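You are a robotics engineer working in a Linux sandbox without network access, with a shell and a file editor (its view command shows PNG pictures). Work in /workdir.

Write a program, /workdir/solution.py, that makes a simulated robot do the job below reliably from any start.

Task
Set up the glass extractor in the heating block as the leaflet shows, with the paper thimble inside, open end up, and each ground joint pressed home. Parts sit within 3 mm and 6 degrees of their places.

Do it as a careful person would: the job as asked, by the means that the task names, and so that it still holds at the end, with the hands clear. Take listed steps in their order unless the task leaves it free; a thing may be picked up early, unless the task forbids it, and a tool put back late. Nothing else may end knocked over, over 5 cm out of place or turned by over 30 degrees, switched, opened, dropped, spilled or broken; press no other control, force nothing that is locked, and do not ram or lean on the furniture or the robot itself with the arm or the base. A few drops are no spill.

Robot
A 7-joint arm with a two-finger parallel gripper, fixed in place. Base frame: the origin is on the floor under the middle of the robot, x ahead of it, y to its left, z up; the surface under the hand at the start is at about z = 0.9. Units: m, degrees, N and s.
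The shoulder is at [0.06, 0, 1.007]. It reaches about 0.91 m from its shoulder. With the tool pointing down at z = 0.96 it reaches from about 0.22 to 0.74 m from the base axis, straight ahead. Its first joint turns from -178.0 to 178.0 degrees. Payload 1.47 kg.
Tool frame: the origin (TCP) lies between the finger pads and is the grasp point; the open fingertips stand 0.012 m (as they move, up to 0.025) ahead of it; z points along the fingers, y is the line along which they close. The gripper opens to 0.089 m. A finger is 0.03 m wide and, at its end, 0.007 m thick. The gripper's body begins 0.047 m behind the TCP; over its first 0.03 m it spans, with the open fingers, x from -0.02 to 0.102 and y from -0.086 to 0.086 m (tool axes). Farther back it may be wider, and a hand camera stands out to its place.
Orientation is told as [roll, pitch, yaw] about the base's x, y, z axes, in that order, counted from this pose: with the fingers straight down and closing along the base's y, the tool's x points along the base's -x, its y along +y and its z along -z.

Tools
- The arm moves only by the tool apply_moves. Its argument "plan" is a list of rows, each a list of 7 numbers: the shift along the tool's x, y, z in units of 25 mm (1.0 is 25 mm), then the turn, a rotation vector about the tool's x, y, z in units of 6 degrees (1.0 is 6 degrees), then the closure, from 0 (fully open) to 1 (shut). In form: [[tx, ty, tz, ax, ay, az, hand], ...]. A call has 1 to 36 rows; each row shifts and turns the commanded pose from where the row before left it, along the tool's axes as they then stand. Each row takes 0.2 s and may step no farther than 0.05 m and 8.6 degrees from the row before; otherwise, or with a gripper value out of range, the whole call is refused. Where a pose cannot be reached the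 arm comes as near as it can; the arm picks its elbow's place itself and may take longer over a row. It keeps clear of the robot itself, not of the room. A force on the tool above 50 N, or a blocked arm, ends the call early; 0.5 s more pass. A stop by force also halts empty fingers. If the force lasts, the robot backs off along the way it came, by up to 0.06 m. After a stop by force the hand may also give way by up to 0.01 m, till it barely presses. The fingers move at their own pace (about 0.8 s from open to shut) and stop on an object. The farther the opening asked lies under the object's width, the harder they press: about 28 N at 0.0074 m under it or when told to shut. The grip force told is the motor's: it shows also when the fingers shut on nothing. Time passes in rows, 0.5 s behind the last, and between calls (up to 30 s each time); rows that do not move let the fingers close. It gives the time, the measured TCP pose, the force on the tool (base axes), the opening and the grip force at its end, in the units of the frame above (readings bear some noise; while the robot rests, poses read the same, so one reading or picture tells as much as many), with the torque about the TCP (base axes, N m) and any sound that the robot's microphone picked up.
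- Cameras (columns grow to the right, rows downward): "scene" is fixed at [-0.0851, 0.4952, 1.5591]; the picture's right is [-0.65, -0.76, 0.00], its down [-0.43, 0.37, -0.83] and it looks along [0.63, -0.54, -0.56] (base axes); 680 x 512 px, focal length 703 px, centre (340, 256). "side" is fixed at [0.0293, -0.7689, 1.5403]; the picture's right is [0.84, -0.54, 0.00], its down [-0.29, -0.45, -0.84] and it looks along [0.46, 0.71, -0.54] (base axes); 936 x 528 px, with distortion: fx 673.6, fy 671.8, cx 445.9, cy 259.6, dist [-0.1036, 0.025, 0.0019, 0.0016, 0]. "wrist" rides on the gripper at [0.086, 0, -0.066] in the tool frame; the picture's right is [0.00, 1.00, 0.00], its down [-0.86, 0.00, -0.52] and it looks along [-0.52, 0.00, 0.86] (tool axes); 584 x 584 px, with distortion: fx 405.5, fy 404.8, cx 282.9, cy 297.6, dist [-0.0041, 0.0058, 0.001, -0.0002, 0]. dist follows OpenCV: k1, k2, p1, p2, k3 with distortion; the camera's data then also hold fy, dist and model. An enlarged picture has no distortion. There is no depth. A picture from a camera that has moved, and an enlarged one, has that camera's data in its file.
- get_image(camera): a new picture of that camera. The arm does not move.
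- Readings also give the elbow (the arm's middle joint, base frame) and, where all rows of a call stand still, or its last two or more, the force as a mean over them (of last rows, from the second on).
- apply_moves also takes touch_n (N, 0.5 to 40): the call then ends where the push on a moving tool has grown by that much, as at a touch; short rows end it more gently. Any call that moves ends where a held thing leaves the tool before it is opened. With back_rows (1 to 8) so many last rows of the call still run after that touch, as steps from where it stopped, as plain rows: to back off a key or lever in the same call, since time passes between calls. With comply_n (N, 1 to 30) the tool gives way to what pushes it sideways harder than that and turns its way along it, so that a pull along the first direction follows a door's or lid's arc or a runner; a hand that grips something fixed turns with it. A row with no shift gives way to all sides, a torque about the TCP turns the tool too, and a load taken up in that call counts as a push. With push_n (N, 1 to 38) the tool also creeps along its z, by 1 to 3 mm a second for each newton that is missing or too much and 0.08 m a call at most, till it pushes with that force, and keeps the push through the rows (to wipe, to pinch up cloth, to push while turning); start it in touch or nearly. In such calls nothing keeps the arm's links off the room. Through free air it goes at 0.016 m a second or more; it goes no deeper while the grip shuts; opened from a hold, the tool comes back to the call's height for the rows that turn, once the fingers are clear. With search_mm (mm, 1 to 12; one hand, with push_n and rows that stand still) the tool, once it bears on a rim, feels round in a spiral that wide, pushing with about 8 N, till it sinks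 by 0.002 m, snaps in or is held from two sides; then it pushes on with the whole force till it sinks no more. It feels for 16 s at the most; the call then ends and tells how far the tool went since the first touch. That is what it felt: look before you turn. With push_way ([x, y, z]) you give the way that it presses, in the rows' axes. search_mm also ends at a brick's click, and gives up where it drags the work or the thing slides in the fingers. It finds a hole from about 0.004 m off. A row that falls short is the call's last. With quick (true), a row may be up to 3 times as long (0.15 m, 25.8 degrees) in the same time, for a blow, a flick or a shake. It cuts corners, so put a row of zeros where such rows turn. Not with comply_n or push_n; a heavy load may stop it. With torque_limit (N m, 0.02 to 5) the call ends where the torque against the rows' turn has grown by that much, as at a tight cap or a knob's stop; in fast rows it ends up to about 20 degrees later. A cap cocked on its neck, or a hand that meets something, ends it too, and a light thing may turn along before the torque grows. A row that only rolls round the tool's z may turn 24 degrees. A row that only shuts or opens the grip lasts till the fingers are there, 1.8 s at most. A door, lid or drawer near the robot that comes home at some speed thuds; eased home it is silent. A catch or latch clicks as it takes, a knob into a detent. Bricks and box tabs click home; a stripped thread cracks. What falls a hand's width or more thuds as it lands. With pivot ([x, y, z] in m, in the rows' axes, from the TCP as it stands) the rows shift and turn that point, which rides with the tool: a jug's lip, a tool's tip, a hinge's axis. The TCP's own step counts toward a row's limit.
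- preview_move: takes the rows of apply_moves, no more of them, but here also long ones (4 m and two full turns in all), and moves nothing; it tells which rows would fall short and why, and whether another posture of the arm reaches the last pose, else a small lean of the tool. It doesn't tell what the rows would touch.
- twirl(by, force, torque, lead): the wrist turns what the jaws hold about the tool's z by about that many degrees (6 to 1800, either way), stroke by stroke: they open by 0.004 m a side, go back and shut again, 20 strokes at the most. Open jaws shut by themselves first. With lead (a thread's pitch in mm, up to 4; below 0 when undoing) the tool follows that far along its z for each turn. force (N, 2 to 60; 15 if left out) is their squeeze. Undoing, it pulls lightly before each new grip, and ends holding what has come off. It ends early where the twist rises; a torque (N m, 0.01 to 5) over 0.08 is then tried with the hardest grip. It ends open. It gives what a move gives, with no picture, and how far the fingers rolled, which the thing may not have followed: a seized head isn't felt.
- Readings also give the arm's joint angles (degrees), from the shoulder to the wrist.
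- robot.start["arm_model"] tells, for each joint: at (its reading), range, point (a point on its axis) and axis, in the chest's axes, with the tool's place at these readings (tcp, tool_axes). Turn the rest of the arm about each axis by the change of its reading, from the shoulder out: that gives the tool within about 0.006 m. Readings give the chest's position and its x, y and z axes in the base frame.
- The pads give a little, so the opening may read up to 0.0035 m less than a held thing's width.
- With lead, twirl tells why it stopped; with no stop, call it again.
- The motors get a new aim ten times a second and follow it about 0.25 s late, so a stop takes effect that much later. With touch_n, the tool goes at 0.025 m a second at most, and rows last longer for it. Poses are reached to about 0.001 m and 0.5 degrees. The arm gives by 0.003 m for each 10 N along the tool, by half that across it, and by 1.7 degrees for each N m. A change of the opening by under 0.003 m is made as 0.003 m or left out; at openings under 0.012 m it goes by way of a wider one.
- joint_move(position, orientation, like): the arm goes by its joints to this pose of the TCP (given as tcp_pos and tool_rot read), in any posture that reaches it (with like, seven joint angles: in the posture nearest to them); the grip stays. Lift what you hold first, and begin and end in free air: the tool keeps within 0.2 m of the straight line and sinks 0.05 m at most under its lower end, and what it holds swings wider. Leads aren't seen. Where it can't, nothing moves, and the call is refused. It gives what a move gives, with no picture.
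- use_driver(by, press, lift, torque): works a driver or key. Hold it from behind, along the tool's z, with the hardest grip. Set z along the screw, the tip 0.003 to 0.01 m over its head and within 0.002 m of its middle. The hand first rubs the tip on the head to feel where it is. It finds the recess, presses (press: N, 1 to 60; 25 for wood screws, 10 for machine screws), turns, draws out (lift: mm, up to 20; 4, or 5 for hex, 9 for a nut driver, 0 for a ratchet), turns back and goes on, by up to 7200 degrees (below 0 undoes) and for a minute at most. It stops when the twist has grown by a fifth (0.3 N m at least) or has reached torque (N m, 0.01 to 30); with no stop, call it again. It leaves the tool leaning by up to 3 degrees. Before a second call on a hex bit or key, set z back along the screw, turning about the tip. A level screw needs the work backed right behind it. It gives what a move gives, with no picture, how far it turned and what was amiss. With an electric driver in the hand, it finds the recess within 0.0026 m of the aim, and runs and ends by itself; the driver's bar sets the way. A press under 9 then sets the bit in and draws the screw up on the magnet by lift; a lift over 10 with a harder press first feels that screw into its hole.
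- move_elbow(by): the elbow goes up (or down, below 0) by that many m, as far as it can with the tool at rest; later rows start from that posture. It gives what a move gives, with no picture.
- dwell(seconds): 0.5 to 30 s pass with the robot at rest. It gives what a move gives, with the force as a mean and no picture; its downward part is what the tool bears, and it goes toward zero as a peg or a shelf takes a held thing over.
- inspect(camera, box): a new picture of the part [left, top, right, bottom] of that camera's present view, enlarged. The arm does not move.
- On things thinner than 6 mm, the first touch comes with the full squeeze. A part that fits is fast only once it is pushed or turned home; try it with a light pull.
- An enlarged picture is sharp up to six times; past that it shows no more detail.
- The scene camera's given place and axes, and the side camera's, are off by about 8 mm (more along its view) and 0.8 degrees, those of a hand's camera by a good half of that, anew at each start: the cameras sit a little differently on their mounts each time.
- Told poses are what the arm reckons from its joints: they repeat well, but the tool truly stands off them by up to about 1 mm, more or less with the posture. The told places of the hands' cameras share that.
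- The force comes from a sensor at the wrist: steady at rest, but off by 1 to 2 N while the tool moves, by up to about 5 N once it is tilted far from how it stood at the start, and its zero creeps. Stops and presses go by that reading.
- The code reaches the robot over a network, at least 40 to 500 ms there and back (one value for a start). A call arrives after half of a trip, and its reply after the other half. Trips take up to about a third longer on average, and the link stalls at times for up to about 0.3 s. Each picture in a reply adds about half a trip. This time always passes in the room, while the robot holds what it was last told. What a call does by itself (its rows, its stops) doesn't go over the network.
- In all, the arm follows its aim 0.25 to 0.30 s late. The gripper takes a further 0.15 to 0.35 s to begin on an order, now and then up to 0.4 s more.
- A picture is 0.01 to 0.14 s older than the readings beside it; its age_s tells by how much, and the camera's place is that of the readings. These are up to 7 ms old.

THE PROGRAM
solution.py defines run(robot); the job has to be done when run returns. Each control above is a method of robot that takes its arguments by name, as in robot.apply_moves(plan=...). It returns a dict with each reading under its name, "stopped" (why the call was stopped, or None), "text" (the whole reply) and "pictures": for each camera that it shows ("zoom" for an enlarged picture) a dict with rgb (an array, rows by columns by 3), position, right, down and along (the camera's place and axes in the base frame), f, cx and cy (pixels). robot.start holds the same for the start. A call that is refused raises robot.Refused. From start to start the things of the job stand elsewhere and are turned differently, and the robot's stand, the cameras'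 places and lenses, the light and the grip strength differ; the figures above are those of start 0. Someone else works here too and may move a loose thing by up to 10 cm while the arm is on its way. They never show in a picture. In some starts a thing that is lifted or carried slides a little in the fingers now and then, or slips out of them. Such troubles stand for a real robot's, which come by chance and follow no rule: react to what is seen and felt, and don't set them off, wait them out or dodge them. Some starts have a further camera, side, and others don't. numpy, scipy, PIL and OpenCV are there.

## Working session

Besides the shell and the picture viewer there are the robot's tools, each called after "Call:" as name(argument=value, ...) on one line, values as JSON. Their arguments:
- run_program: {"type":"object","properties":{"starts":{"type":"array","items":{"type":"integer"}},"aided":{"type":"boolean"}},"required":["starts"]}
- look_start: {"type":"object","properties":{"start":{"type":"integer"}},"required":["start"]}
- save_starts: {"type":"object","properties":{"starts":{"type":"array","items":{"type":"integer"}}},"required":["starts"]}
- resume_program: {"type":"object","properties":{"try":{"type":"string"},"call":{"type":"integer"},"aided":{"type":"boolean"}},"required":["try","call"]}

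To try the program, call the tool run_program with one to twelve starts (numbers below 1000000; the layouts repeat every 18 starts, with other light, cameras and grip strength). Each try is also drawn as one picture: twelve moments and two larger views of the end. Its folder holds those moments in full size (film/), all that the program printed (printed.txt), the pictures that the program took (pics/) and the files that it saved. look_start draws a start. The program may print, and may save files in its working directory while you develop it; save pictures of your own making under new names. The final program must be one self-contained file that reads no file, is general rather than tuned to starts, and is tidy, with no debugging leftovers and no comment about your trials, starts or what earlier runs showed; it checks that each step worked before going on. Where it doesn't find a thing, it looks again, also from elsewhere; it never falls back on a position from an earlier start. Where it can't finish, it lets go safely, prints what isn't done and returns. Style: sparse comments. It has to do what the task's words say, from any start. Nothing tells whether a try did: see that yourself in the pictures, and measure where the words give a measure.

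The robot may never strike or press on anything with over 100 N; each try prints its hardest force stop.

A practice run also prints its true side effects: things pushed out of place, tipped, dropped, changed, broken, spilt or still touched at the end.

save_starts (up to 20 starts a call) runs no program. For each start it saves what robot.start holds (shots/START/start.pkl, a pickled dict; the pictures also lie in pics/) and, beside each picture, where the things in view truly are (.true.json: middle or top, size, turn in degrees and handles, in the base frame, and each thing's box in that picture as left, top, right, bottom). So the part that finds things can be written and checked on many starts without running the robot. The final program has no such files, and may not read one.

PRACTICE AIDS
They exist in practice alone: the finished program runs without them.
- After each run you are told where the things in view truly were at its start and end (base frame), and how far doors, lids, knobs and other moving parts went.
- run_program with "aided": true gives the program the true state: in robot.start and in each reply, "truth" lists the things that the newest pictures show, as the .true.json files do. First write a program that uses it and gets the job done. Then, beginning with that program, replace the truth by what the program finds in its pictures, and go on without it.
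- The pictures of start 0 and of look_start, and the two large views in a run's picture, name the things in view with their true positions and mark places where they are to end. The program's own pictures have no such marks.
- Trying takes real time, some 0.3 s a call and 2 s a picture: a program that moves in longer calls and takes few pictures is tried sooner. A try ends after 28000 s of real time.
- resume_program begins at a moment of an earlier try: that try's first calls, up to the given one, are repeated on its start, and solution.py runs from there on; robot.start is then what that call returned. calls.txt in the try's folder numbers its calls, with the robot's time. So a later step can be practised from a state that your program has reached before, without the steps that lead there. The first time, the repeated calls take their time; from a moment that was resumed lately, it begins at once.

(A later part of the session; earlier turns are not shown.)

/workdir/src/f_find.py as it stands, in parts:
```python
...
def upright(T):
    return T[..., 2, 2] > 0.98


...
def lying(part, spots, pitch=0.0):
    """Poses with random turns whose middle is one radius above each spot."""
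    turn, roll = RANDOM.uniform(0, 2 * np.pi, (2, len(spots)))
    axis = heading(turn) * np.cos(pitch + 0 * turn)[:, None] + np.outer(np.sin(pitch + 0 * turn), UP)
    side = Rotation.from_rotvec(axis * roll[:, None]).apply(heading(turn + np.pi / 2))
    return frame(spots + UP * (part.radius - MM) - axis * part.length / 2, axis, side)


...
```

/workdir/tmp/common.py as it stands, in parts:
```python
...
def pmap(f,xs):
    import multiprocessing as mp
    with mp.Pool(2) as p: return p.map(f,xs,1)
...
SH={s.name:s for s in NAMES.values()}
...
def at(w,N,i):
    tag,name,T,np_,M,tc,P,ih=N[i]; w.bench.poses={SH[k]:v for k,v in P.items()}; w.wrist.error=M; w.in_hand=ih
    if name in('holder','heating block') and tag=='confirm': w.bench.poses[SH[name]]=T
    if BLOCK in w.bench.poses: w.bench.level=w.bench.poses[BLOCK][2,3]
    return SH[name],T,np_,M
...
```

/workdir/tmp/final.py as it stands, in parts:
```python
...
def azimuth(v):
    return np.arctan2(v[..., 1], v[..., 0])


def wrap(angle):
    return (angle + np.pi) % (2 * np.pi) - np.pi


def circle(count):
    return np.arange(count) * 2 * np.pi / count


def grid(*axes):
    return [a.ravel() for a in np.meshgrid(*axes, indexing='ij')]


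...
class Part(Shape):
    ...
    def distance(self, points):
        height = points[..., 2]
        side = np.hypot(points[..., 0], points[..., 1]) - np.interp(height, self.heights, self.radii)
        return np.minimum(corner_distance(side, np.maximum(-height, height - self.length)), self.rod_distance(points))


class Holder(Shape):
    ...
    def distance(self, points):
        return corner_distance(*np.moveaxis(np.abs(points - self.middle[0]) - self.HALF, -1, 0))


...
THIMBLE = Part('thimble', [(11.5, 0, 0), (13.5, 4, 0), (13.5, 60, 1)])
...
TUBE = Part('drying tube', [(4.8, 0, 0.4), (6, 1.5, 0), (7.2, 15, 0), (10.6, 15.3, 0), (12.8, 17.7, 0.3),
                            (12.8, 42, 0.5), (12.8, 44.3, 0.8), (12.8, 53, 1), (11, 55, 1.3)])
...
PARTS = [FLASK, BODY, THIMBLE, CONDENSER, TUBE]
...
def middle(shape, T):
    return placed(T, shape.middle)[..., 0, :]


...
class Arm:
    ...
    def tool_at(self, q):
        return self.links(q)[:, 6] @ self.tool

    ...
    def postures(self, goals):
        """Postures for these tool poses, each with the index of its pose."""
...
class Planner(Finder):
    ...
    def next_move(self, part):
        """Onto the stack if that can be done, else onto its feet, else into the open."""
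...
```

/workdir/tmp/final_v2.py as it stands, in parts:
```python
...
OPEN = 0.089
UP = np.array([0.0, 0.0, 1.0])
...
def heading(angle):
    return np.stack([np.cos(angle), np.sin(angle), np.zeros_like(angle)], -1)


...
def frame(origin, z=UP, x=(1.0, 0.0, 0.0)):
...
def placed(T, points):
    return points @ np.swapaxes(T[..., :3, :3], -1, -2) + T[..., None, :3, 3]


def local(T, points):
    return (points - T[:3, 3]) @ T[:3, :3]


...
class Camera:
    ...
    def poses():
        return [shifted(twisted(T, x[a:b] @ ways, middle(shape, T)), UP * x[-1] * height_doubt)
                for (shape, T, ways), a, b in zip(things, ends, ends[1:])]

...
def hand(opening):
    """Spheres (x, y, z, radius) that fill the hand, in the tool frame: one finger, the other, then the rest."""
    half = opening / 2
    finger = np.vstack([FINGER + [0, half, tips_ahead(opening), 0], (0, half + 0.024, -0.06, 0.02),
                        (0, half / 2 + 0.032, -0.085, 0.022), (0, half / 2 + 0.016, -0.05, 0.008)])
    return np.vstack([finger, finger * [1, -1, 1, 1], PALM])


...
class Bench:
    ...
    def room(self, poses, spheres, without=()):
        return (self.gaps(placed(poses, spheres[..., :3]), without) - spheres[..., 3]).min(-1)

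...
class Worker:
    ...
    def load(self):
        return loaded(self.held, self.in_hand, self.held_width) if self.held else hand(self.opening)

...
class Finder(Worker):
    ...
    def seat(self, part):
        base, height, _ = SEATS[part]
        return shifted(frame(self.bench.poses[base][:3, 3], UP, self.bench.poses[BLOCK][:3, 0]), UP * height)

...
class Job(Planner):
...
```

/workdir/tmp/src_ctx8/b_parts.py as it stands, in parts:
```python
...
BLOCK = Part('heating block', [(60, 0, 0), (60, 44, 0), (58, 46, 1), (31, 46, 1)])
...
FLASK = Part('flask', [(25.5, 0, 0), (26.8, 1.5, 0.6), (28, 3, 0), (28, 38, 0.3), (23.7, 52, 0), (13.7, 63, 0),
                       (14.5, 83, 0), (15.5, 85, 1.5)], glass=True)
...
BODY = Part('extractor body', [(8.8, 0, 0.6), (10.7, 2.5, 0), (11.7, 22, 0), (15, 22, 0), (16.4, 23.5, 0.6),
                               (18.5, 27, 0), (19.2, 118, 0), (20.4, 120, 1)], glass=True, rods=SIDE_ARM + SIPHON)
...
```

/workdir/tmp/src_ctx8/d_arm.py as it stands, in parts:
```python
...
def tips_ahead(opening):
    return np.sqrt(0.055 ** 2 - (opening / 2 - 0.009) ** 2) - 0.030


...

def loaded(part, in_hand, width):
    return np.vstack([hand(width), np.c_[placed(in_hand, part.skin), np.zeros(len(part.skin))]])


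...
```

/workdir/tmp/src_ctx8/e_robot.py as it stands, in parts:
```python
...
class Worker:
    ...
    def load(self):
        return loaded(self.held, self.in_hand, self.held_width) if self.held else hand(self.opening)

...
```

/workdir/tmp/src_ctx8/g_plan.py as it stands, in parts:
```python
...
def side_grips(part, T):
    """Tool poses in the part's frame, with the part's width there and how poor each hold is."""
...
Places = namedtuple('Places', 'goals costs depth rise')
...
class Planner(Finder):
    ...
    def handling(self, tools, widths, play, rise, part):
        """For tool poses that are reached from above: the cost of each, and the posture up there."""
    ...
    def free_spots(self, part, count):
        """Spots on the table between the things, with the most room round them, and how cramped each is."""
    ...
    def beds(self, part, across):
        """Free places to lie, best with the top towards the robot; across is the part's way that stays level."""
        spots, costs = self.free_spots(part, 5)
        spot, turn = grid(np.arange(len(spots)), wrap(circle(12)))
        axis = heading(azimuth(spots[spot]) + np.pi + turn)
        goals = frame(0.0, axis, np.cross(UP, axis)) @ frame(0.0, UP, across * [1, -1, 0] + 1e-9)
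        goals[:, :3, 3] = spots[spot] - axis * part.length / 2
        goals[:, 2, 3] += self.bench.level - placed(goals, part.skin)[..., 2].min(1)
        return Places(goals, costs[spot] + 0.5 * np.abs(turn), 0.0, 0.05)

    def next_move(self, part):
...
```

View /workdir/tmp/a.png

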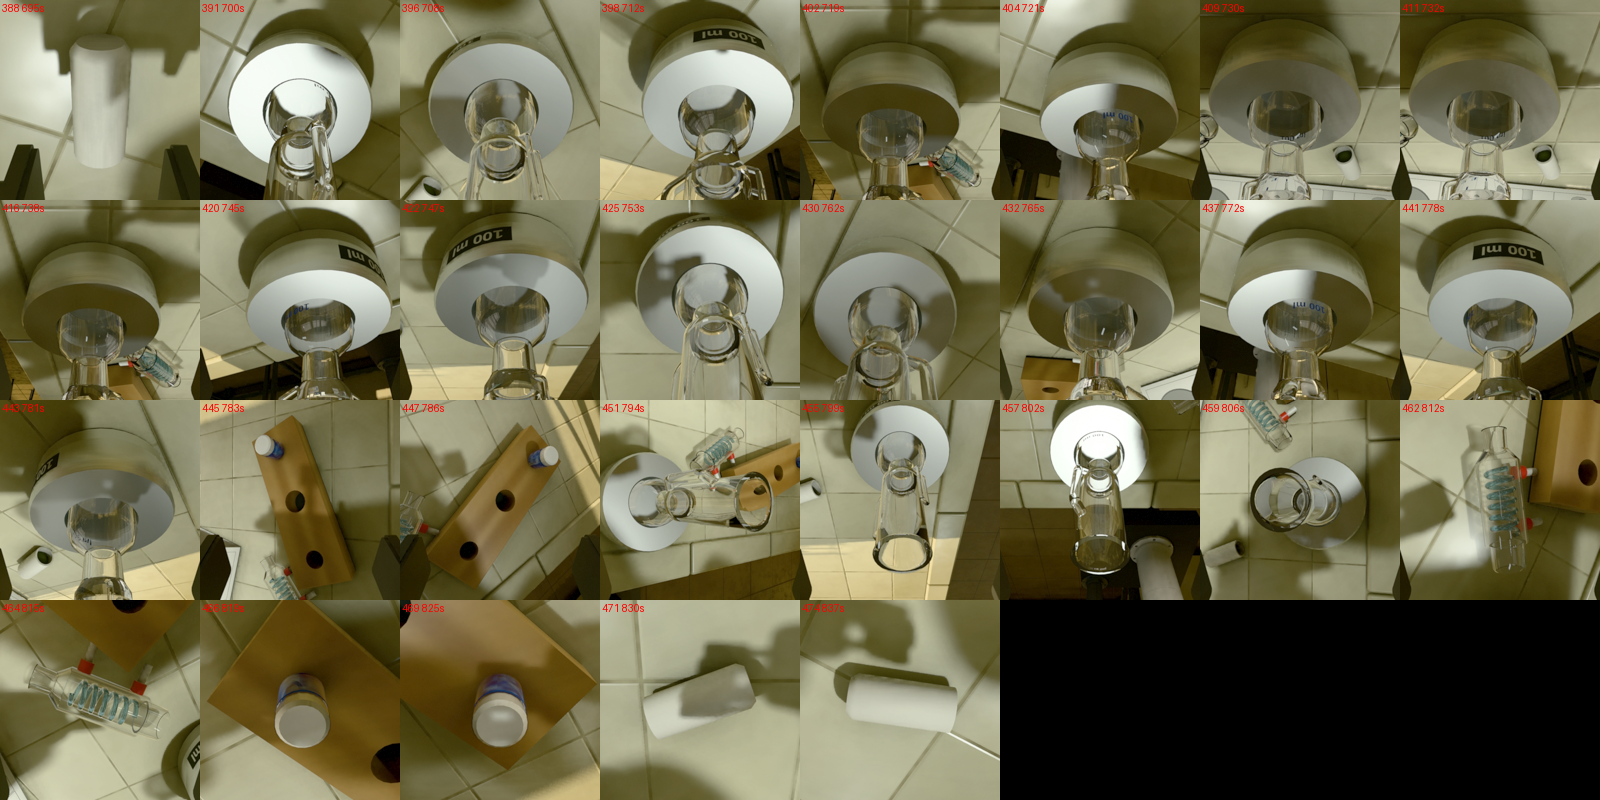

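View /workdir/runs/051_start247/film/06_1233s.png

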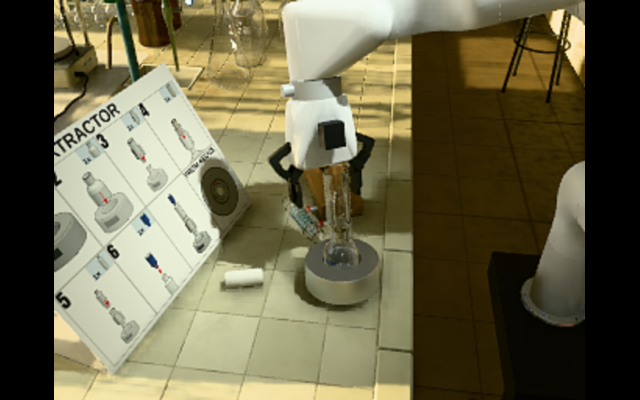

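```bash
cd /workdir && cat > tmp/t97.py <<'E'
import glob,json,pickle,sys
sys.path.insert(0,'/workdir')
import importlib.util
spec=importlib.util.spec_from_file_location('s','tmp/final_v2.py'); S=importlib.util.module_from_spec(spec); spec.loader.exec_module(S)
globals().update(vars(S))
start=pickle.load(open('shots/247/start.pkl','rb'))
class R: pass
r=R(); r.start=start
w=Job(r)
run='051_start247'
calls=[l.split() for l in open(f'runs/{run}/calls.txt')]
ins=[int(c[0]) for c in calls if c[-1]=='inspect']
pics=sorted(glob.glob(f'runs/{run}/pics/*_zoom.json'),key=lambda f:int(f.split('/')[-1].split('_')[0]))
m=dict(zip(ins,pics))
w.bench.poses[BLOCK]=frame(np.array([0.472,0.169,0.9]),UP,heading(np.radians(10)))
for p in (FLASK,BODY): w.bench.poses[p]=w.seat(p)
np.set_printoptions(precision=3,suppress=True)
for c in (391,396,398,402,404,409,411,698,703,705,709):
    d=json.load(open(m[c])); cam=frame(np.array(d['position']),np.array(d['along']),np.array(d['right']))
    tool=cam@np.linalg.inv(w.mount)
    top=placed(w.bench.poses[BODY],np.array([[0,0,BODY.length]]))
    print(c,tool[:3,3],tool[:3,2],'room',w.bench.room(tool[None],hand(OPEN)),'body top in tool',local(tool,top)*1000)
E
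python3 tmp/t97.py; sed -n 1,239p src/b_parts.py | grep -n -A28 'def distance'
```

```text
391 [0.5   0.184 1.076] [ 0.077  0.042 -0.996] room [0.025] body top in tool [[-29.824  -1.284 -23.876]]
396 [0.457 0.141 1.076] [-0.045 -0.078 -0.996] room [0.023] body top in tool [[-30.054   0.828 -24.177]]
398 [0.505 0.116 1.046] [-0.139  0.283 -0.949] room [0.035] body top in tool [[-75.231   0.587 -28.607]]
402 [0.473 0.225 1.021] [ 0.002 -0.329 -0.944] room [0.033] body top in tool [[-78.194  -1.089 -53.012]]
404 [0.523 0.197 1.021] [-0.282 -0.168 -0.945] room [0.034] body top in tool [[-79.613  -0.842 -52.346]]
409 [0.416 0.168 1.021] [ 0.321 -0.    -0.947] room [0.035] body top in tool [[-77.821   0.883 -53.971]]
411 [0.416 0.168 1.021] [ 0.321 -0.    -0.947] room [0.035] body top in tool [[-77.789   0.854 -53.866]]
698 [0.493 0.171 1.076] [ 0.077  0.041 -0.996] room [0.015] body top in tool [[-17.514  -9.174 -22.614]]
703 [0.449 0.128 1.076] [-0.045 -0.08  -0.996] room [0.03] body top in tool [[-45.112   0.959 -25.376]]
705 [0.499 0.104 1.045] [-0.136  0.285 -0.949] room [0.039] body top in tool [[-82.538 -10.002 -26.68 ]]
709 [0.466 0.212 1.021] [ 0.006 -0.325 -0.946] room [0.019] body top in tool [[-65.836   6.123 -57.889]]
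130:    def distance(self, points):
131-        height = points[..., 2]
132-        side = np.hypot(points[..., 0], points[..., 1]) - np.interp(height, self.heights, self.radii)
133-        return np.minimum(corner_distance(side, np.maximum(-height, height - self.length)), self.rod_distance(points))
134-
135-
136-class Holder(Shape):
137-    HALF = np.array([120, 40, 18]) * MM
138-
139-    def __init__(self):
140-        super().__init__('holder', 18)
141-        corners = [(-120, -40), (120, -40), (120, 40), (-120, 40)]
142-        for a, b in zip(corners, corners[1:] + corners[:1]):
143-            out = np.cross(unit([b[0] - a[0], b[1] - a[1], 0]), UP)
144-            self.line((*a, 36), (*b, 36), UP, out)
145-        self.arc(12.7, 36, (0, 1), (0, 1), x=-85)
146-        self.arc(16, 36, (0, 1), (0, 1))
147-        self.spot('wood', [(x, y, 36) for x, y in zip(*grid([-108, -45, 45, 108], [-28, 28]))], 0.5)
148-        self.spot('dark', [(x + side, 0, 36) for x in (-85, 0) for side in (-6, 6)], 0.4)
149-        self.skin = np.array([(*c, z) for c in corners for z in (0, 36)]) * MM
150-
151:    def distance(self, points):
152-        return corner_distance(*np.moveaxis(np.abs(points - self.middle[0]) - self.HALF, -1, 0))
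153-
154-
155-class Leaflet(Shape):
156-    """A card that leans back towards its +y, with two rows of four panels."""
157-    FOOT, SLOPE, FACE = np.array([0, -96, 6.5]), np.array([0, 0.5, 0.866]), np.array([0, -0.866, 0.5])
158-
159-    def __init__(self):
160-        super().__init__('leaflet', 60)
161-        for x, high in [(-210, 140), (210, 140)] + [(x, 200) for x in np.linspace(-201, 201, 5)]:
162-            self.line(self.at(x, 7), self.at(x, high), self.FACE, self.FACE, step=20)
163-        for up in (0, 7, 137):
164-            self.line(self.at(-205, up), self.at(205, up), self.FACE, self.FACE, step=20)
165-        for a, b in zip(circle(10), circle(10) + 0.3):
166-            self.line(*(self.at(151 + 45 * np.cos(t), 63 + 45 * np.sin(t)) for t in (a, b)), self.FACE, self.FACE)
167-        self.spot('blue', [self.at(-50, 70), self.at(-14, 126)], 0.25)
168-        blank = grid([-190, -115, -85, -15, 15, 88, 110, 195], [18, 100])
169-        self.spot('white', [self.at(x, up) for x, up in zip(*blank)], 0.5)
170-        self.skin = np.array([self.at(x, up) for x, up in zip(*grid([-214, 214], [-8, 300]))]) * MM
171-
172-    def at(self, x, up):
173-        return self.FOOT + up * self.SLOPE + [x, 0, 0]
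174-
175:    def distance(self, points):
176-        x, y, z = np.moveaxis(points, -1, 0)
177-        return corner_distance(np.abs(x) - 0.21, (points - self.FOOT * MM) @ self.FACE, z - 0.268, -0.096 - y) - 0.002
178-
179-
180-HOLDER, LEAFLET = Holder(), Leaflet()
181-
182-BLOCK = Part('heating block', [(60, 0, 0), (60, 44, 0), (58, 46, 1), (31, 46, 1)])
183-BLOCK.spot('white', heading(circle(8)) * 45 + UP * 46, 0.3)
184-
185-FLASK = Part('flask', [(25.5, 0, 0), (26.8, 1.5, 0.6), (28, 3, 0), (28, 38, 0.3), (23.7, 52, 0), (13.7, 63, 0),
186-                       (14.5, 83, 0), (15.5, 85, 1.5)], glass=True)
187-FLASK.arc(13, 85, (0, 1), (-1, 0), 1.2)
188-FLASK.arc(12.4, 60.5, (0, 1), (-1, 0), 0.6)
189-FLASK.topple().spot('glints', [(0, 0, s) for s in np.linspace(5, 82, 7)], 0.2)
190-
191-THIMBLE = Part('thimble', [(11.5, 0, 0), (13.5, 4, 0), (13.5, 60, 1)])
192-THIMBLE.arc(11.3, 60, (0, 1), (0, 1))
193-THIMBLE.topple().spot('glints', [(0, 0, s) for s in np.linspace(12, 42, 5)], -0.3)
194-THIMBLE.fallen.arc(11.5, 0, (0, -1), (0.9, -0.4), 0.4)
195-THIMBLE.fallen.wall((0, 0, 0), (0, 0, 3), 11.5, 13, step=1)
196-THIMBLE.fallen.wall((0, 0, 57), (0, 0, 60), 13.5, 13.5, step=1)
197-THIMBLE.arc(11.3, 49.3, (-1, 0), (-1, 0), 0.5)
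198-THIMBLE.spot('green', [(0, 0, 55)], 0.25)
199-
200-SIDE_ARM = [((19, 0, 27.5), (29.4, 0, 37.5), 4), ((29.4, 0, 37.5), (29.4, 0, 84), 4), ((29.4, 0, 84), (19, 0, 92), 4)]
201-SIPHON = [((-23, -2.7, 31), (-23, -2.7, 82), 2), ((-23, 2.7, 40), (-23, 2.7, 82), 2)]
202-BODY = Part('extractor body', [(8.8, 0, 0.6), (10.7, 2.5, 0), (11.7, 22, 0), (15, 22, 0), (16.4, 23.5, 0.6),
203-                               (18.5, 27, 0), (19.2, 118, 0), (20.4, 120, 1)], glass=True, rods=SIDE_ARM + SIPHON)
```

```bash
cd /workdir && cat >> tmp/t97.py <<'E'
def tool_of(c):
    d=json.load(open(m[c])); return frame(np.array(d['position']),np.array(d['along']),np.array(d['right']))@np.linalg.inv(w.mount)
for a,b in ((391,396),(396,398)):
    qa=w.arm.postures(tool_of(a)[None])[0][0]; qb=w.arm.postures(tool_of(b)[None])[0][0]
    print(np.degrees(qa).round(),np.degrees(qb).round())
    if a==396:
      for s in np.linspace(0,1,11):
        T=w.arm.tool_at((qa+(qb-qa)*s)[None])[0]
        print('%.1f'%s,T[:3,3],w.bench.room(T[None],hand(OPEN)),local(T,top)*1000)
E
python3 tmp/t97.py | tail -13; cat tmp/test_jm.py | head -30; cat src/x_drop2.py; sed -n 60,128p src/b_parts.py
```

```text
[ 22.  -5.  -0. 105.   1.  74.  -8.] [ 21.  -8.  -0. 107.  -3.  85. 142.]
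[ 21.  -8.  -0. 107.  -3.  85. 142.] [  6.   0.  -0. 104.  17.  83.  62.]
0.0 [0.457 0.141 1.076] [0.023] [[-30.056   0.826 -24.179]]
0.1 [0.46  0.139 1.072] [0.022] [[-30.223   2.585 -27.406]]
0.2 [0.464 0.137 1.068] [0.021] [[-31.405   4.651 -30.036]]
0.3 [0.469 0.135 1.064] [0.021] [[-33.685   6.753 -32.053]]
0.4 [0.473 0.133 1.061] [0.02] [[-37.088   8.608 -33.446]]
0.5 [0.478 0.131 1.058] [0.022] [[-41.574   9.939 -34.208]]
0.6 [0.483 0.129 1.055] [0.025] [[-47.047  10.48  -34.337]]
0.7 [0.488 0.126 1.053] [0.03] [[-53.358   9.996 -33.834]]
0.8 [0.493 0.123 1.05 ] [0.031] [[-60.315   8.284 -32.704]]
0.9 [0.499 0.12  1.048] [0.033] [[-67.69    5.185 -30.958]]
1.0 [0.505 0.116 1.046] [0.035] [[-75.23    0.584 -28.609]]
import pickle
def run(robot):
    st=pickle.load(open('/workdir/runs/026_start35/log.pkl','rb'))[0] if 'arm_model' not in robot.start else robot.start
    arm=Arm(st)
    q0=np.array(robot.start['joint angles']); print('from',q0,robot.start['tcp_pos'])
    def go(q,like=True):
        T=arm.tool_at(np.radians([q]))[0]
        try:
            r=robot.joint_move(position=T[:3,3].tolist(),orientation=tool_angles(T),**({'like':list(map(float,q))} if like else {}))
            print(np.round(q),'->',np.round(r['joint angles']),r['stopped']); return np.array(r['joint angles'])
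        except robot.Refused as e: print(np.round(q),'refused',e)
    B=np.array([8,-6,-2,125,-27,-32,23.])
    for t in (0.33,0.66,1,0.66,0.33,0,0.5,1,0.5,0,0.8,0,0.9,0,1):
        go(q0+t*(B-q0))
_carry=Job.carry; TODO=[FLASK,THIMBLE,TUBE]
def carry(job,move):
    part=move.part
    if part not in TODO: return _carry(job,move)
    TODO.remove(part); rng=np.random.default_rng(int(abs(job.bench.poses[BLOCK][0,3])*1e5))
    spots,costs=job.free_spots(part,4)
    axis=unit(heading(rng.uniform(0,6.28,12))+UP*(0.5 if part is FLASK else 0.7))
    goals=np.array([frame(s+UP*(0.03 if part is FLASK else 0.05),a,x) for s in spots for a in axis for x in (UP,np.cross(UP,a))])
    m=job.plan(part,Places(goals,np.repeat(costs,24)+rng.uniform(0,3,len(goals)),0.0,0.045))
    if not m: return _carry(job,move)
    job.grasp(m); job.lift(0.05); job.travel(shifted(m.goal@m.grip,UP*m.rise),m.over_goal); job.slide(m.goal@m.grip)
    job.held=None; job.set_opening(OPEN); job.call('dwell',seconds=2); job.lift(0.06)
    raise Trouble('test drop of the '+part.name)
Job.carry=carry
_next=Job.next_move; ENDS=[THIMBLE,TUBE]
def next_move(job,part):
    T=job.origin=job.bench.poses[part]
    if part in ENDS and not upright(T):
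        ENDS.remove(part); m=job.plan(part,job.beds(part,np.cross(UP,T[:3,2])@T[:3,:3]),grips=end_grips)
        if m: return m
    return _next(job,part)
Job.next_move=next_move
    def spot(self, colour, points, weight, either=1):
        """Of each group of so many points, one has to show the colour."""
        self.spots.append((colour, np.array(points, float) * MM, weight, either))

    def outline(self, eye, every=1):
        """Points, tangents and weights as seen from each eye, all in the thing's own frame."""
        eye = eye[:, None].astype(np.float32)
        edges, walls = self.edges[::every].astype(np.float32), self.walls[::every].astype(np.float32)
        sight = eye - edges[:, :3]
        facing = np.maximum(*(np.einsum('nmk,mk->nm', sight, face) for face in (edges[:, 6:9], edges[:, 9:12]))) > 0
        edge_weight = edges[:, 12] * np.where(facing, np.float32(1), np.float32(0.4 * self.glass))

        centre, axis, (radius, slope, side, hidden, weight) = walls[:, :3], walls[:, 3:6], walls[:, 6:].T
        sight = eye - centre
        along = np.einsum('nmk,mk->nm', sight, axis)
        across = sight - along[..., None] * axis
        reach = np.sqrt(np.einsum('nmk,nmk->nm', across, across)) + 1e-9
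        cos = (radius + slope * along) / reach
        sin = side * np.sqrt(np.maximum(1 - cos ** 2, 0))
        out = (cos / reach)[..., None] * across + (sin / reach)[..., None] * np.cross(axis, across)
        points = centre + radius[:, None] * out
        wall_weight = weight * (np.abs(cos) < 0.95) * np.minimum(2.5 * reach / np.hypot(reach, along), 1) ** 2
        if hidden.any():
            ray = eye - points
            last = (np.clip(eye[..., 2], 0, 2 * self.middle[0, 2]) - points[..., 2]) / (ray[..., 2] + 1e-9)
            nearest = np.clip(-(points * ray)[..., :2].sum(-1) / ((ray[..., :2] ** 2).sum(-1) + 1e-9), 0, last)
            wall_weight *= np.linalg.norm((points + nearest[..., None] * ray)[..., :2], axis=-1) >= hidden
        shape = (len(eye), len(edges), 3)
        return (np.concatenate([np.broadcast_to(edges[:, :3], shape), points], 1),
                np.concatenate([np.broadcast_to(edges[:, 3:6], shape), axis + slope[:, None] * out], 1),
                np.concatenate([edge_weight, wall_weight], 1))


class Part(Shape):
    """A round part whose z runs from its foot to its top, with rods (a, b, radius) standing out from it."""

    def __init__(self, name, profile, glass=False, rods=()):
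        super().__init__(name, profile[-1][1] / 2, glass)
        self.lathe(profile)
        self.radii, self.heights = np.array(profile, float)[:, :2].T * MM
        self.length, self.radius = self.heights[-1], self.radii.max()
        self.rods = [(np.array(a) * MM, np.array(b) * MM, radius * MM) for a, b, radius in rods]
        heights = np.linspace(0, self.length, 13)
        self.spine = np.c_[np.outer(heights, UP), np.interp(heights, self.heights, self.radii)][1:-1]
        skin = [heading(circle(10)) * np.interp(h, self.heights, self.radii) + UP * h for h in heights]
        self.skin = np.vstack(skin + [np.linspace(a, b, 4) + radius * way for a, b, radius in self.rods
                                      for way in np.vstack([np.eye(3), -np.eye(3)])])
        # What tells the part's turn about its axis while it lies, and while it stands.
        self.arms = self.pointer = self.branches(rods, [(0, 1.0)])
        self.fallen = self

    def topple(self):
        """Sets how the part looks on its side: any line passes for a rim then, but only walls end where it does."""
        self.fallen = copy.copy(self)
        self.fallen.edges, self.fallen.spots = self.edges * np.r_[np.ones(12), 0.3], list(self.spots)
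        for start in (-28, self.length / MM + 4):
            self.fallen.wall((0, 0, start), (0, 0, start + 24), self.radius / MM, self.radius / MM, -0.6)
        return self.fallen

    def branches(self, rods, layers):
        """The outlines of rods alone; each layer lies so far outside them and has a weight."""
        shape = Shape(self.name, self.length / 2 / MM)
        shape.skin = self.skin
        for (a, b, radius), (beyond, weight) in product(rods, layers):
            shape.wall(a, b, radius + beyond, radius + beyond, weight, self.radius / MM + 1, step=3)
        return shape

    def rod_distance(self, points):
        return np.min([np.ones(points.shape[:-1])] + [rod_gap(points, a, b) - radius for a, b, radius in self.rods], 0)
```

```bash
cd /workdir && cp -r src tmp/src_ctx9 && cat build.sh; grep -l next_move tmp/t*.py; cat tmp/common.py | head -60; nproc; sed -n 200,239p src/b_parts.py
```

```text
cd /workdir/src; for f in "$@"; do cat $f.py; echo; done | cat -s | python3 -c "
import sys,re
s=sys.stdin.read()
s=re.sub(r'\n+(class |def )',r'\n\n\n\1',s)
s=re.sub(r'(\n    [^\n]*)\n\n([A-Z_]+(, [A-Z_]+)* = )',r'\1\n\n\n\2',s)
print(s.rstrip())" > ../solution.py
tmp/t15.py
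tmp/t75.py
tmp/t93.py
tmp/t94.py
tmp/t95.py
import os; os.environ['OPENBLAS_NUM_THREADS']='1'
for f in ['a_geo','b_parts','c_vision','d_arm','e_robot','dbg']+['f_find','g_plan','h_job']: exec(open(f'/workdir/src/{f}.py').read())
exec(open('/workdir/src/x_collect.py').read().split('class Spy')[0])
cv2.setNumThreads(1)
np.set_printoptions(precision=2,suppress=True,linewidth=170)
TC=[None]
def mkview(l,M=np.eye(4),doubt=0.0004):
    if len(l)>4: return View(l[2],M if l[0]=='wrist' else l[4][0],TC[0] if l[0]=='wrist' else l[4][1],l[4][2],l[4][3])
    T=tool_pose(l[1]); w=l[1]['grip_width']
    return View(l[2],M,TC[0],[placed(T,(FINGER_OUTLINE+[0,w/2,tips_ahead(w)])*[1,side,1]) for side in (1,-1)],doubt)
def load(n):
    st,L=pickle.load(open(f'/workdir/data/{n}.pkl','rb'))
    TC[0]=np.median([View(l[2]).table_colour for l in L[:4]],0)
    return st,L,{NAMES[k]:t for k,t in L[-1][3].items() if k in NAMES}
def pmap(f,xs):
    import multiprocessing as mp
    with mp.Pool(2) as p: return p.map(f,xs,1)
class R: pass
SH={s.name:s for s in NAMES.values()}
def loadrun(d):
    import glob
    d=sorted(glob.glob('/workdir/runs/'+d+'*'))[-1] if not d.startswith('/') and not os.path.exists('/workdir/runs/'+d) else os.path.join('/workdir/runs',d)
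    st,L,N=pickle.load(open(d+'/log.pkl','rb'))
    for l in L: l[2]['rgb']=cv2.imdecode(l[2]['rgb'],1)
    TC[0]=N[-1][5]
    r=R(); r.start=st; w=Job(r); w.wrist.table_colour=TC[0]; w.note=lambda *a:None
    return w,L,N
def at(w,N,i):
    tag,name,T,np_,M,tc,P,ih=N[i]; w.bench.poses={SH[k]:v for k,v in P.items()}; w.wrist.error=M; w.in_hand=ih
    if name in('holder','heating block') and tag=='confirm': w.bench.poses[SH[name]]=T
    if BLOCK in w.bench.poses: w.bench.level=w.bench.poses[BLOCK][2,3]
    return SH[name],T,np_,M
def crop(v,items,c,r,size=480):
    a=v.project(c); h=r*v.scale(c); k=size/2/h
    p=dict(rgb=cv2.warpAffine(v.rgb,np.array([[k,0,size/2-k*a[0]],[0,k,size/2-k*a[1]]]),(size,size),flags=cv2.INTER_CUBIC),position=v.camera[:3,3],along=v.camera[:3,2],right=v.camera[:3,0],f=v.f*k,cx=size/2+k*(v.centre[0]-a[0])+.5,cy=size/2+k*(v.centre[1]-a[1])+.5)
    return draw(View(p),items)
2
SIDE_ARM = [((19, 0, 27.5), (29.4, 0, 37.5), 4), ((29.4, 0, 37.5), (29.4, 0, 84), 4), ((29.4, 0, 84), (19, 0, 92), 4)]
SIPHON = [((-23, -2.7, 31), (-23, -2.7, 82), 2), ((-23, 2.7, 40), (-23, 2.7, 82), 2)]
BODY = Part('extractor body', [(8.8, 0, 0.6), (10.7, 2.5, 0), (11.7, 22, 0), (15, 22, 0), (16.4, 23.5, 0.6),
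                               (18.5, 27, 0), (19.2, 118, 0), (20.4, 120, 1)], glass=True, rods=SIDE_ARM + SIPHON)
# Glass shows many edges within its outline, so the lack of one just outside it counts too.
BODY.pointer = BODY.branches(SIDE_ARM, [(0, 1.0), (1.8, -0.6)])
BODY.arms.spot('teal', [(0, 0, s) for s in np.linspace(20, 100, 9)], -0.4)
BODY.arc(16.8, 120, (0, 1), (-1, 0), 0.8)
BODY.arc(16, 31.8, (0, 1), (1, 0), 0.4)
BODY.spot('glints', [(0, 0, s) for s in np.linspace(6, 114, 10)], 0.3)
for a, b in ((-30, 12), (128, 164)):
    BODY.wall((0, 0, a), (0, 0, b), 19, 19, -1.0)

NOZZLES = [((0, a, s), (0, b, s), r) for s in (35.5, 81) for a, b, r in ((19, 31, 6), (31, 44, 3.5))]
CONDENSER = Part('condenser', [(11.8, 0, 0.6), (13.8, 2.5, 0), (14.7, 22, 0), (18.9, 22, 0.4), (18.9, 92.5, 0.7),
                               (9.2, 101.7, 0.5), (10, 117.5, 0), (10.8, 119, 1)], glass=True, rods=NOZZLES)
CONDENSER.arc(8.8, 119, (0, 1), (-1, 0), 0.7)
CONDENSER.spot('teal', [(0, 0, s) for s in np.linspace(33, 83, 8)], 0.4)
CONDENSER.spot('red', [25 * out + s * UP for s in (35.5, 81) for out in heading(circle(10))], 0.3, either=10)
CONDENSER.arms.spot('red', [(0, 25, 35.5), (0, 25, 81)], 0.4)

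TUBE = Part('drying tube', [(4.8, 0, 0.4), (6, 1.5, 0), (7.2, 15, 0), (10.6, 15.3, 0), (12.8, 17.7, 0.3),
                            (12.8, 42, 0.5), (12.8, 44.3, 0.8), (12.8, 53, 1), (11, 55, 1.3)])
TUBE.spot('blue', [13 * out + s * UP for s in (33, 43) for out in heading(circle(8))], 0.25, either=16)
TUBE.topple().spot('blue', [(0, 0, s) for s in (22, 30, 38)], 0.2)
TUBE.spot('white', [(0, 0, 55)], 0.1)

PARTS = [FLASK, BODY, THIMBLE, CONDENSER, TUBE]
# What each part goes onto, how high its foot then is on that, and how deep it dips in.
SEATS = {FLASK: (BLOCK, 0.014, 0.032), BODY: (FLASK, 0.063, 0.022), THIMBLE: (BODY, 0.034, 0.046),
         CONDENSER: (BODY, 0.098, 0.022), TUBE: (CONDENSER, 0.104, 0.015)}
JOINTS = {BODY: 1, CONDENSER: 2, TUBE: 3}
HOLES = {BODY: (-0.085, 0, 0.014), CONDENSER: (0, 0, 0.014), TUBE: (0.08, 0, 0.021)}
# Where the fingers may take a part: the height that they stay beyond, towards which end, the width there,
# and how poorly that holds it while it is level.
GRIPS = {FLASK: [(0.066, 1, 0.031, 0), (0.02, 1, 0.056, 0), (0.006, 1, 0.056, 0), (0.04, -1, 0.056, 0)],
         BODY: [(0.097, 1, 0.0408, 0), (0.105, 1, 0.0408, 1), (0.021, -1, 0.0234, 1), (0.014, -1, 0.0228, 2)],
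         THIMBLE: [(0.048, 1, 0.027, 0), (0.043, 1, 0.027, 0), (0.02, 1, 0.027, 0), (0.025, -1, 0.027, 0)],
         CONDENSER: [(0.103, 1, 0.0216, 3), (0.0433, 1, 0.0378, 0), (0.021, -1, 0.0294, 1), (0.014, -1, 0.0288, 2)],
         TUBE: [(0.028, 1, 0.026, 0), (0.03, -1, 0.026, 1)]}
```

```bash
cd /workdir && cat tmp/t75.py; echo ------; cat tmp/t95.py; ls runs/*/log.pkl | wc -l
```

```text
# can fallen parts be gripped?
exec(open('tmp/common.py').read())
import glob,collections
WANT=[SH[k] for k in SH if k.split()[-1] in sys.argv[1].split(',')]
def one(run):
    r=R(); r.start,_,N=pickle.load(open(run,'rb')); w=Job(r); w.note=lambda *a:None; out=[]; rng=np.random.default_rng(1)
    for s in WANT:
        i=[i for i,x in enumerate(N) if x[0]=='move' and x[1]==s.name][0]; at(w,N,i); home=middle(s,w.bench.poses[s]); blk=w.bench.poses[BLOCK][:3,3]
        for k in range(int(sys.argv[2])):
            w.bench.poses.pop(s,None); w.vacated=[home]
            while 1:
                spot=home+(blk-home)*rng.uniform(0,1.1)+rng.normal(size=3)*0.05; spot[2]=w.bench.level+0.001
                T=lying(s,spot[None])[0]
                g=w.bench.gaps(placed(T,s.skin)+UP*0.0)
                sk=placed(T,s.skin); g=min(sh.distance(local(P,sk)).min() for sh,P in w.bench.poses.items())
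                if g>0 and (k%2 or g<0.004): break
            w.bench.poses[s]=T; t0=time.time(); m=w.next_move(s)
            out.append((s.name,'touch' if g<0.004 else 'free','none' if not m else 'stand' if upright(m.goal) else 'bed' if m.width<0.05 else 'ends',time.time()-t0,run,i,T,m and (m.cost,m.width)))
    return out
A=sum(pmap(one,sorted(glob.glob('/workdir/runs/02[68]*/log.pkl'))),[])
print(sorted(collections.Counter(a[:3] for a in A).items()),np.mean([a[3] for a in A]))
pickle.dump(A,open('tmp/t75.pkl','wb'))
------
exec(open('tmp/t93.py').read().split('def one')[0])
A=[a for a in pickle.load(open('tmp/t93.pkl','rb')) if a[2]]
def one(a):
    st,P=LAY[a[0]%18]; r=R(); r.start=st; out=[]
    for reach,elbow in((0.86,44),(0.92,44),(0.86,36),(0.92,36)):
        w=Job(r); w.note=lambda *a:None; w.bench.level=P[BLOCK][2,3]; w.bench.poses={SH[k]:v for k,v in a[2].items()}
        w.bench.REACH=reach; w.arm.low[3]=np.radians(elbow); T=w.bench.poses[BODY]
        holds,widths,costs=side_grips(BODY,T); tk,_=w.handling(T@holds,widths,0.003,0.05,BODY); m=w.next_move(BODY)
        out.append('%3d %s'%(np.isfinite(tk).sum(),'-' if not m else 's' if upright(m.goal) else 'b'))
    return str(a[0])+' '+' | '.join(out)+' leaflet gap %.3f'%LEAFLET.distance(local(w.bench.poses[LEAFLET],placed(T,BODY.skin))).min()
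print(*pmap(one,A),sep='\n'); print(np.array(LAY[3][0]['arm_model']['range']).T)
102
```

```bash
cd /workdir && cat > tmp/t98.py <<'E'
# chain of moves for fallen parts
exec(open('tmp/common.py').read())
import glob,collections
def cases(run):
    r=R(); r.start,_,N=pickle.load(open(run,'rb')); w=Job(r); out=[]; rng=np.random.default_rng(1)
    for s in PARTS:
        ii=[i for i,x in enumerate(N) if x[0]=='move' and x[1]==s.name]
        if not ii: continue
        at(w,N,ii[0]); home=middle(s,w.bench.poses[s]); blk=w.bench.poses[BLOCK][:3,3]
        for k in range(4):
            w.bench.poses.pop(s,None)
            while 1:
                spot=home+(blk-home)*rng.uniform(0,1.1)+rng.normal(size=3)*0.05; spot[2]=w.bench.level+0.001
                T=lying(s,spot[None])[0]; sk=placed(T,s.skin)
                if sk[:,2].min()<w.bench.level-0.002: continue
                g=min(sh.distance(local(P,sk)).min() for sh,P in w.bench.poses.items())
                if g>0 and (k%2 or g<0.01): break
            out.append((r.start['arm_model'] and run,s.name,{a.name:b for a,b in w.bench.poses.items()},home,T,w.bench.level))
    return out,r.start
if not os.path.exists('tmp/t98c.pkl'):
    runs=sorted(glob.glob('/workdir/runs/02[68]*/log.pkl')); res=pmap(cases,runs)
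    pickle.dump((sum([a for a,_ in res],[]),{r:b for r,(_,b) in zip(runs,res)}),open('tmp/t98c.pkl','wb'))
C,ST=pickle.load(open('tmp/t98c.pkl','rb'))
def one(k):
    run,name,P,home,T,level=C[k]; s=SH[name]
    r=R(); r.start=ST[run]; w=Job(r); w.note=lambda *a:None
    w.bench.level=level; w.bench.poses={SH[a]:b for a,b in P.items()}; w.vacated=[home]; w.bench.poses[s]=T
    seq=''; t0=time.process_time()
    for _ in range(5):
        m=w.next_move(s)
        if not m: seq+='-'; break
        if m.final: seq+='F'; break
        w.vacated.append(middle(s,w.bench.poses[s])); w.bench.poses[s]=m.goal; seq+='s' if upright(m.goal) else 'b'
    return k,name.split()[-1],seq,time.process_time()-t0
if __name__=='__main__':
    ks=range(len(C)) if len(sys.argv)<3 else [a[0] for a in pickle.load(open(sys.argv[2],'rb')) if 'b' in a[2]]
    A=pmap(one,ks); pickle.dump(A,open(sys.argv[1],'wb'))
    print(len(A),sorted(collections.Counter(a[1:3] for a in A).items()),np.mean([a[3] for a in A]))
E
time python3 tmp/t98.py tmp/t98_old.pkl
```

```text
Still running in the background as job /tmp/bash_jobs.1000/ec320054abcc (pid 29471).
```

```bash
cat /tmp/bash_jobs.1000/ec320054abcc/stdout /tmp/bash_jobs.1000/ec320054abcc/stderr
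```

```text
300 [(('body', 'bsF'), 12), (('body', 'sF'), 48), (('condenser', 'bsF'), 10), (('condenser', 'sF'), 50), (('flask', 'bsF'), 1), (('flask', 'sF'), 59), (('thimble', '-'), 1), (('thimble', 'bbbbb'), 2), (('thimble', 'bsF'), 16), (('thimble', 'sF'), 41), (('tube', '-'), 6), (('tube', 'bbbbb'), 7), (('tube', 'bbbsF'), 2), (('tube', 'bbsF'), 1), (('tube', 'bsF'), 18), (('tube', 'sF'), 26)] 3.962191002879999

real	10m11.914s
user	19m18.012s
sys	0m37.082s
```

```bash
cd /workdir && python3 - <<'E'
import re
def sub(f,a,b):
    s=open(f).read(); assert s.count(a)==1,(f,a,s.count(a)); open(f,'w').write(s.replace(a,b))
sub('src/g_plan.py','''        """Free places to lie, best with the top towards the robot; across is the part's way that stays level."""
        spots, costs = self.free_spots(part, 5)
        spot, turn = grid(np.arange(len(spots)), wrap(circle(12)))
        axis = heading(azimuth(spots[spot]) + np.pi + turn)
''','''        """Free places to lie, best where the part can be stood up from; across is its way that stays level."""
        spots, costs = self.free_spots(part, 5)
        spot, turn = grid(np.arange(len(spots)), circle(12))
        axis = heading(turn)
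''')
sub('src/g_plan.py','''        return Places(goals, costs[spot] + 0.5 * np.abs(turn), 0.0, 0.05)
''','''        holds, widths, poor = side_grips(part, goals[0])
        slanting = np.flatnonzero((holds[:, 2, 2] < -0.6) & (holds[:, 2, 3] > 0.025))
        goal, hold = grid(np.arange(len(goals)), slanting[np.argsort(poor[slanting])[:30]])
        taking = self.handling(goals[goal] @ holds[hold], widths[hold], 0.008, 0.05, part)[0] + poor[hold]
        onward = np.full(len(goals), 20.0)
        np.minimum.at(onward, goal, taking)
        return Places(goals, costs[spot] + onward, 0.0, 0.05)
''')
sub('src/d_arm.py','''def loaded(part, in_hand, width):''','''def empty(opening):
    """The hand with the gap between its fingertips filled, so that it straddles nothing."""
    return np.vstack([hand(opening), [(0, y * opening, tips_ahead(opening) - 0.015, 0.015) for y in (-0.25, 0, 0.25)]])


def loaded(part, in_hand, width):''')
sub('src/e_robot.py','if self.held else hand(self.opening)','if self.held else empty(self.opening)')
E
time python3 tmp/t98.py tmp/t98_new.pkl tmp/t98_old.pkl
```

```text
69 [(('body', 'bsF'), 12), (('condenser', 'bsF'), 10), (('flask', 'bsF'), 1), (('thimble', 'bbbbb'), 3), (('thimble', 'bbbsF'), 1), (('thimble', 'bbsF'), 1), (('thimble', 'bsF'), 13), (('tube', 'bbbbb'), 16), (('tube', 'bbbbs'), 1), (('tube', 'bbsF'), 1), (('tube', 'bsF'), 10)] 9.453477345811594
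real	5m34.400s
user	10m38.087s
sys	0m15.528s
```

```bash
cd /workdir && cat > tmp/t99.py <<'E'
exec(open('tmp/t98.py').read().split("if __name__")[0])
A=pickle.load(open('tmp/t98_new.pkl','rb')); bad=[a for a in A if 'bbb' in a[2]]
print([(a[0],a[1]) for a in bad])
def dbg(k):
    run,name,P,home,T,level=C[k]; s=SH[name]
    r=R(); r.start=ST[run]; w=Job(r); w.note=lambda *a:None
    w.bench.level=level; w.bench.poses={SH[a]:b for a,b in P.items()}; w.vacated=[home]; w.bench.poses[s]=T
    out=[]
    for _ in range(2):
        m=w.next_move(s); w.bench.poses[s]=m.goal; G=m.goal
        holds,widths,poor=side_grips(s,G); tk=w.handling(G@holds,widths,0.003,0.05,s)[0]; ok=np.isfinite(tk)
        out.append('%d %s at %s stack %s axis %.0f cost %.1f; ok z: %s'%(k,name,G[:2,3],w.bench.poses[BLOCK][:2,3],np.degrees(wrap(azimuth(G[:3,2])-azimuth(G[:3,3]))),m.cost,sorted(collections.Counter(holds[ok,2,2].round(1).tolist()).items())))
    return '\n'.join(out)
print(*pmap(dbg,[a[0] for a in bad[::3]]),sep='\n')
for s in (THIMBLE,TUBE):
    G=frame(np.array([.5,0,.9]),np.array([1.,0,0]),UP); holds,widths,poor=side_grips(s,G)
    sl=np.flatnonzero((holds[:, 2, 2] < -0.6) & (holds[:, 2, 3] > 0.025)); print(len(holds),len(sl),collections.Counter(holds[sl[np.argsort(poor[sl])[:30]],2,2].round(2).tolist()))
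E
python3 tmp/t99.py
```

```text
[(56, 'tube'), (57, 'tube'), (58, 'tube'), (59, 'tube'), (70, 'thimble'), (78, 'tube'), (79, 'tube'), (136, 'tube'), (138, 'tube'), (151, 'thimble'), (158, 'tube'), (159, 'tube'), (178, 'tube'), (179, 'tube'), (196, 'tube'), (199, 'tube'), (208, 'thimble'), (231, 'thimble'), (237, 'tube'), (278, 'tube'), (298, 'tube')]
56 drying tube at [ 0.62 -0.05] stack [0.54 0.04] axis 5 cost 30.0; ok z: [(-0.3, 1), (0.5, 2), (0.9, 3)]
56 drying tube at [ 0.61 -0.07] stack [0.54 0.04] axis 37 cost 29.5; ok z: [(-0.3, 2), (0.3, 8), (0.5, 8), (0.7, 4)]
59 drying tube at [ 0.65 -0.09] stack [0.54 0.04] axis 128 cost 27.5; ok z: [(0.3, 16), (0.5, 8)]
59 drying tube at [ 0.65 -0.08] stack [0.54 0.04] axis 127 cost 27.0; ok z: [(0.3, 15), (0.5, 12)]
79 drying tube at [0.57 0.08] stack [0.47 0.17] axis -38 cost 24.6; ok z: [(-0.5, 4), (-0.3, 8), (-0.0, 10)]
79 drying tube at [0.57 0.08] stack [0.47 0.17] axis -38 cost 23.9; ok z: [(-0.5, 4), (-0.3, 8), (-0.0, 10)]
151 thimble at [0.61 0.24] stack [0.65 0.15] axis 38 cost 28.9; ok z: [(-0.3, 14), (-0.0, 42), (0.3, 32), (0.5, 20), (0.7, 2), (0.9, 2)]
151 thimble at [0.61 0.27] stack [0.65 0.15] axis -24 cost 13.3; ok z: [(-1.0, 149), (-0.9, 38), (-0.7, 40), (-0.5, 33), (-0.3, 18)]
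178 drying tube at [ 0.58 -0.17] stack [ 0.53 -0.06] axis 76 cost 36.1; ok z: [(0.3, 4), (0.5, 4)]
178 drying tube at [ 0.59 -0.17] stack [ 0.53 -0.06] axis 76 cost 35.9; ok z: [(0.3, 8), (0.5, 4)]
199 drying tube at [0.65 0.03] stack [ 0.48 -0.06] axis -63 cost 28.9; ok z: [(-0.0, 8), (0.3, 12), (0.5, 16), (0.7, 4), (0.9, 4)]
199 drying tube at [0.65 0.04] stack [ 0.48 -0.06] axis -64 cost 27.0; ok z: [(-0.0, 8), (0.3, 14), (0.5, 16), (0.7, 4), (0.9, 4)]
237 drying tube at [ 0.21 -0.49] stack [ 0.37 -0.4 ] axis 97 cost 24.9; ok z: [(-0.3, 9), (-0.0, 16), (0.3, 16), (0.5, 16), (0.7, 4), (0.9, 4)]
237 drying tube at [ 0.21 -0.49] stack [ 0.37 -0.4 ] axis 97 cost 23.8; ok z: [(-0.3, 7), (-0.0, 13), (0.3, 16), (0.5, 16), (0.7, 4), (0.9, 4)]
1692 468 Counter({-1.0: 8, -0.71: 8, -0.87: 8, -0.97: 6})
972 216 Counter({-1.0: 15, -0.97: 15})
```

```bash
cd /workdir && python3 - <<'E'
def sub(f,a,b):
    s=open(f).read(); assert s.count(a)==1,(f,a,s.count(a)); open(f,'w').write(s.replace(a,b))
sub('src/g_plan.py','''        slanting = np.flatnonzero((holds[:, 2, 2] < -0.6) & (holds[:, 2, 3] > 0.025))
        goal, hold = grid(np.arange(len(goals)), slanting[np.argsort(poor[slanting])[:30]])
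''','''        slanting = np.flatnonzero((np.abs(holds[:, 2, 2] + 0.7) < 0.1) & (holds[:, 2, 3] > 0.025))
        goal, hold = grid(np.arange(len(goals)), slanting[np.argsort(poor[slanting])[:40]])
''')
sub('src/g_plan.py','spots, costs = self.free_spots(part, 5)','spots, costs = self.free_spots(part, 7)')
E
cat > tmp/t100.py <<'E'
exec(open('tmp/common.py').read())
for s in PARTS:
  for side in (UP,np.array([0,1.,0])):
    G=frame(np.array([.5,0,.9]),np.array([1.,0,0]),side); holds,widths,poor=side_grips(s,G)
    sl=np.flatnonzero((np.abs(holds[:, 2, 2] +0.7)<0.1) & (holds[:, 2, 3] > 0.025)); b=sl[np.argsort(poor[sl])[:40]]; print(s.name,len(holds),len(sl),np.unique(holds[b,2,3].round(3)),np.unique(holds[sl,2,3].round(3)),np.unique(poor[b].round(1)))
E
python3 tmp/t100.py; time python3 tmp/t98.py tmp/t98_new.pkl tmp/t98_old.pkl
```

```text
flask 1602 144 [0.03 0.05] [0.03 0.05 0.09] [0.7 1.2]
flask 1602 144 [0.03 0.05] [0.03 0.05 0.09] [0.7 1.2]
extractor body 1512 72 [0.12] [0.12 0.13] [1.  1.7 2.9]
extractor body 1478 72 [0.12] [0.12 0.13] [1.  1.7 2.9]
thimble 1692 72 [0.05 0.07] [0.05 0.07] [0.7 1.2 1.6]
thimble 1692 72 [0.05 0.07] [0.05 0.07] [0.7 1.2 1.6]
condenser 1287 58 [0.07] [0.07 0.13] [0.7 1.2 2.1]
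condenser 1362 72 [0.07] [0.07 0.13] [0.7 1.2 2.1]
drying tube 972 54 [0.06] [0.06] [0.8 1.4 2.2]
drying tube 972 54 [0.06] [0.06] [0.8 1.4 2.2]
69 [(('body', 'bsF'), 12), (('condenser', 'bbsF'), 1), (('condenser', 'bsF'), 9), (('flask', 'bsF'), 1), (('thimble', 'bsF'), 18), (('tube', 'bbbbb'), 1), (('tube', 'bbbsF'), 2), (('tube', 'bbsF'), 2), (('tube', 'bsF'), 23)] 8.85372686618841
real	5m14.562s
user	9m49.368s
sys	0m22.861s
```

```bash
cd /workdir && sed -i "s/if 'bbb' in a\[2\]/if 'bb' in a[2]/; s/bad\[::3\]/bad/" tmp/t99.py && sed -i '/^for s in (THIMBLE,TUBE)/,$d' tmp/t99.py && python3 tmp/t99.py
```

```text
[(56, 'tube'), (178, 'tube'), (179, 'tube'), (196, 'tube'), (234, 'condenser'), (298, 'tube')]
56 drying tube at [ 0.66 -0.09] stack [0.54 0.04] axis -82 cost 16.4; ok z: [(-0.9, 1), (-0.7, 3), (-0.5, 14), (-0.3, 16), (-0.0, 12)]
56 drying tube at [ 0.51 -0.32] stack [0.54 0.04] axis 32 cost 3.6; ok z: [(-1.0, 72), (-0.9, 36), (-0.7, 32), (-0.5, 25), (-0.3, 12)]
178 drying tube at [ 0.6  -0.16] stack [ 0.53 -0.06] axis 105 cost 36.7; ok z: [(0.3, 10), (0.5, 11), (0.7, 1)]
178 drying tube at [ 0.6  -0.17] stack [ 0.53 -0.06] axis 106 cost 33.7; ok z: [(0.3, 10), (0.5, 7)]
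179 drying tube at [ 0.48 -0.26] stack [ 0.53 -0.06] axis 118 cost 40.2; ok z: []
179 drying tube at [ 0.61 -0.14] stack [ 0.53 -0.06] axis -167 cost 37.7; ok z: []
196 drying tube at [ 0.65 -0.01] stack [ 0.48 -0.06] axis 31 cost 30.7; ok z: [(-0.3, 2), (0.0, 5)]
196 drying tube at [ 0.67 -0.01] stack [ 0.48 -0.06] axis 91 cost 9.6; ok z: [(-0.9, 4), (-0.7, 4), (-0.5, 16), (-0.3, 16), (-0.0, 9)]
234 condenser at [ 0.29 -0.44] stack [ 0.37 -0.4 ] axis -63 cost 7.0; ok z: [(-0.7, 3), (-0.5, 5), (-0.3, 41), (-0.0, 91), (0.3, 42), (0.5, 8), (0.7, 1)]
234 condenser at [ 0.15 -0.66] stack [ 0.37 -0.4 ] axis 78 cost 7.9; ok z: [(-1.0, 16), (-0.9, 20), (-0.7, 40), (-0.5, 41), (-0.3, 27), (-0.0, 14)]
298 drying tube at [ 0.6  -0.02] stack [0.5  0.04] axis 2 cost 31.3; ok z: []
298 drying tube at [ 0.6  -0.01] stack [0.5  0.04] axis 1 cost 28.1; ok z: []
```

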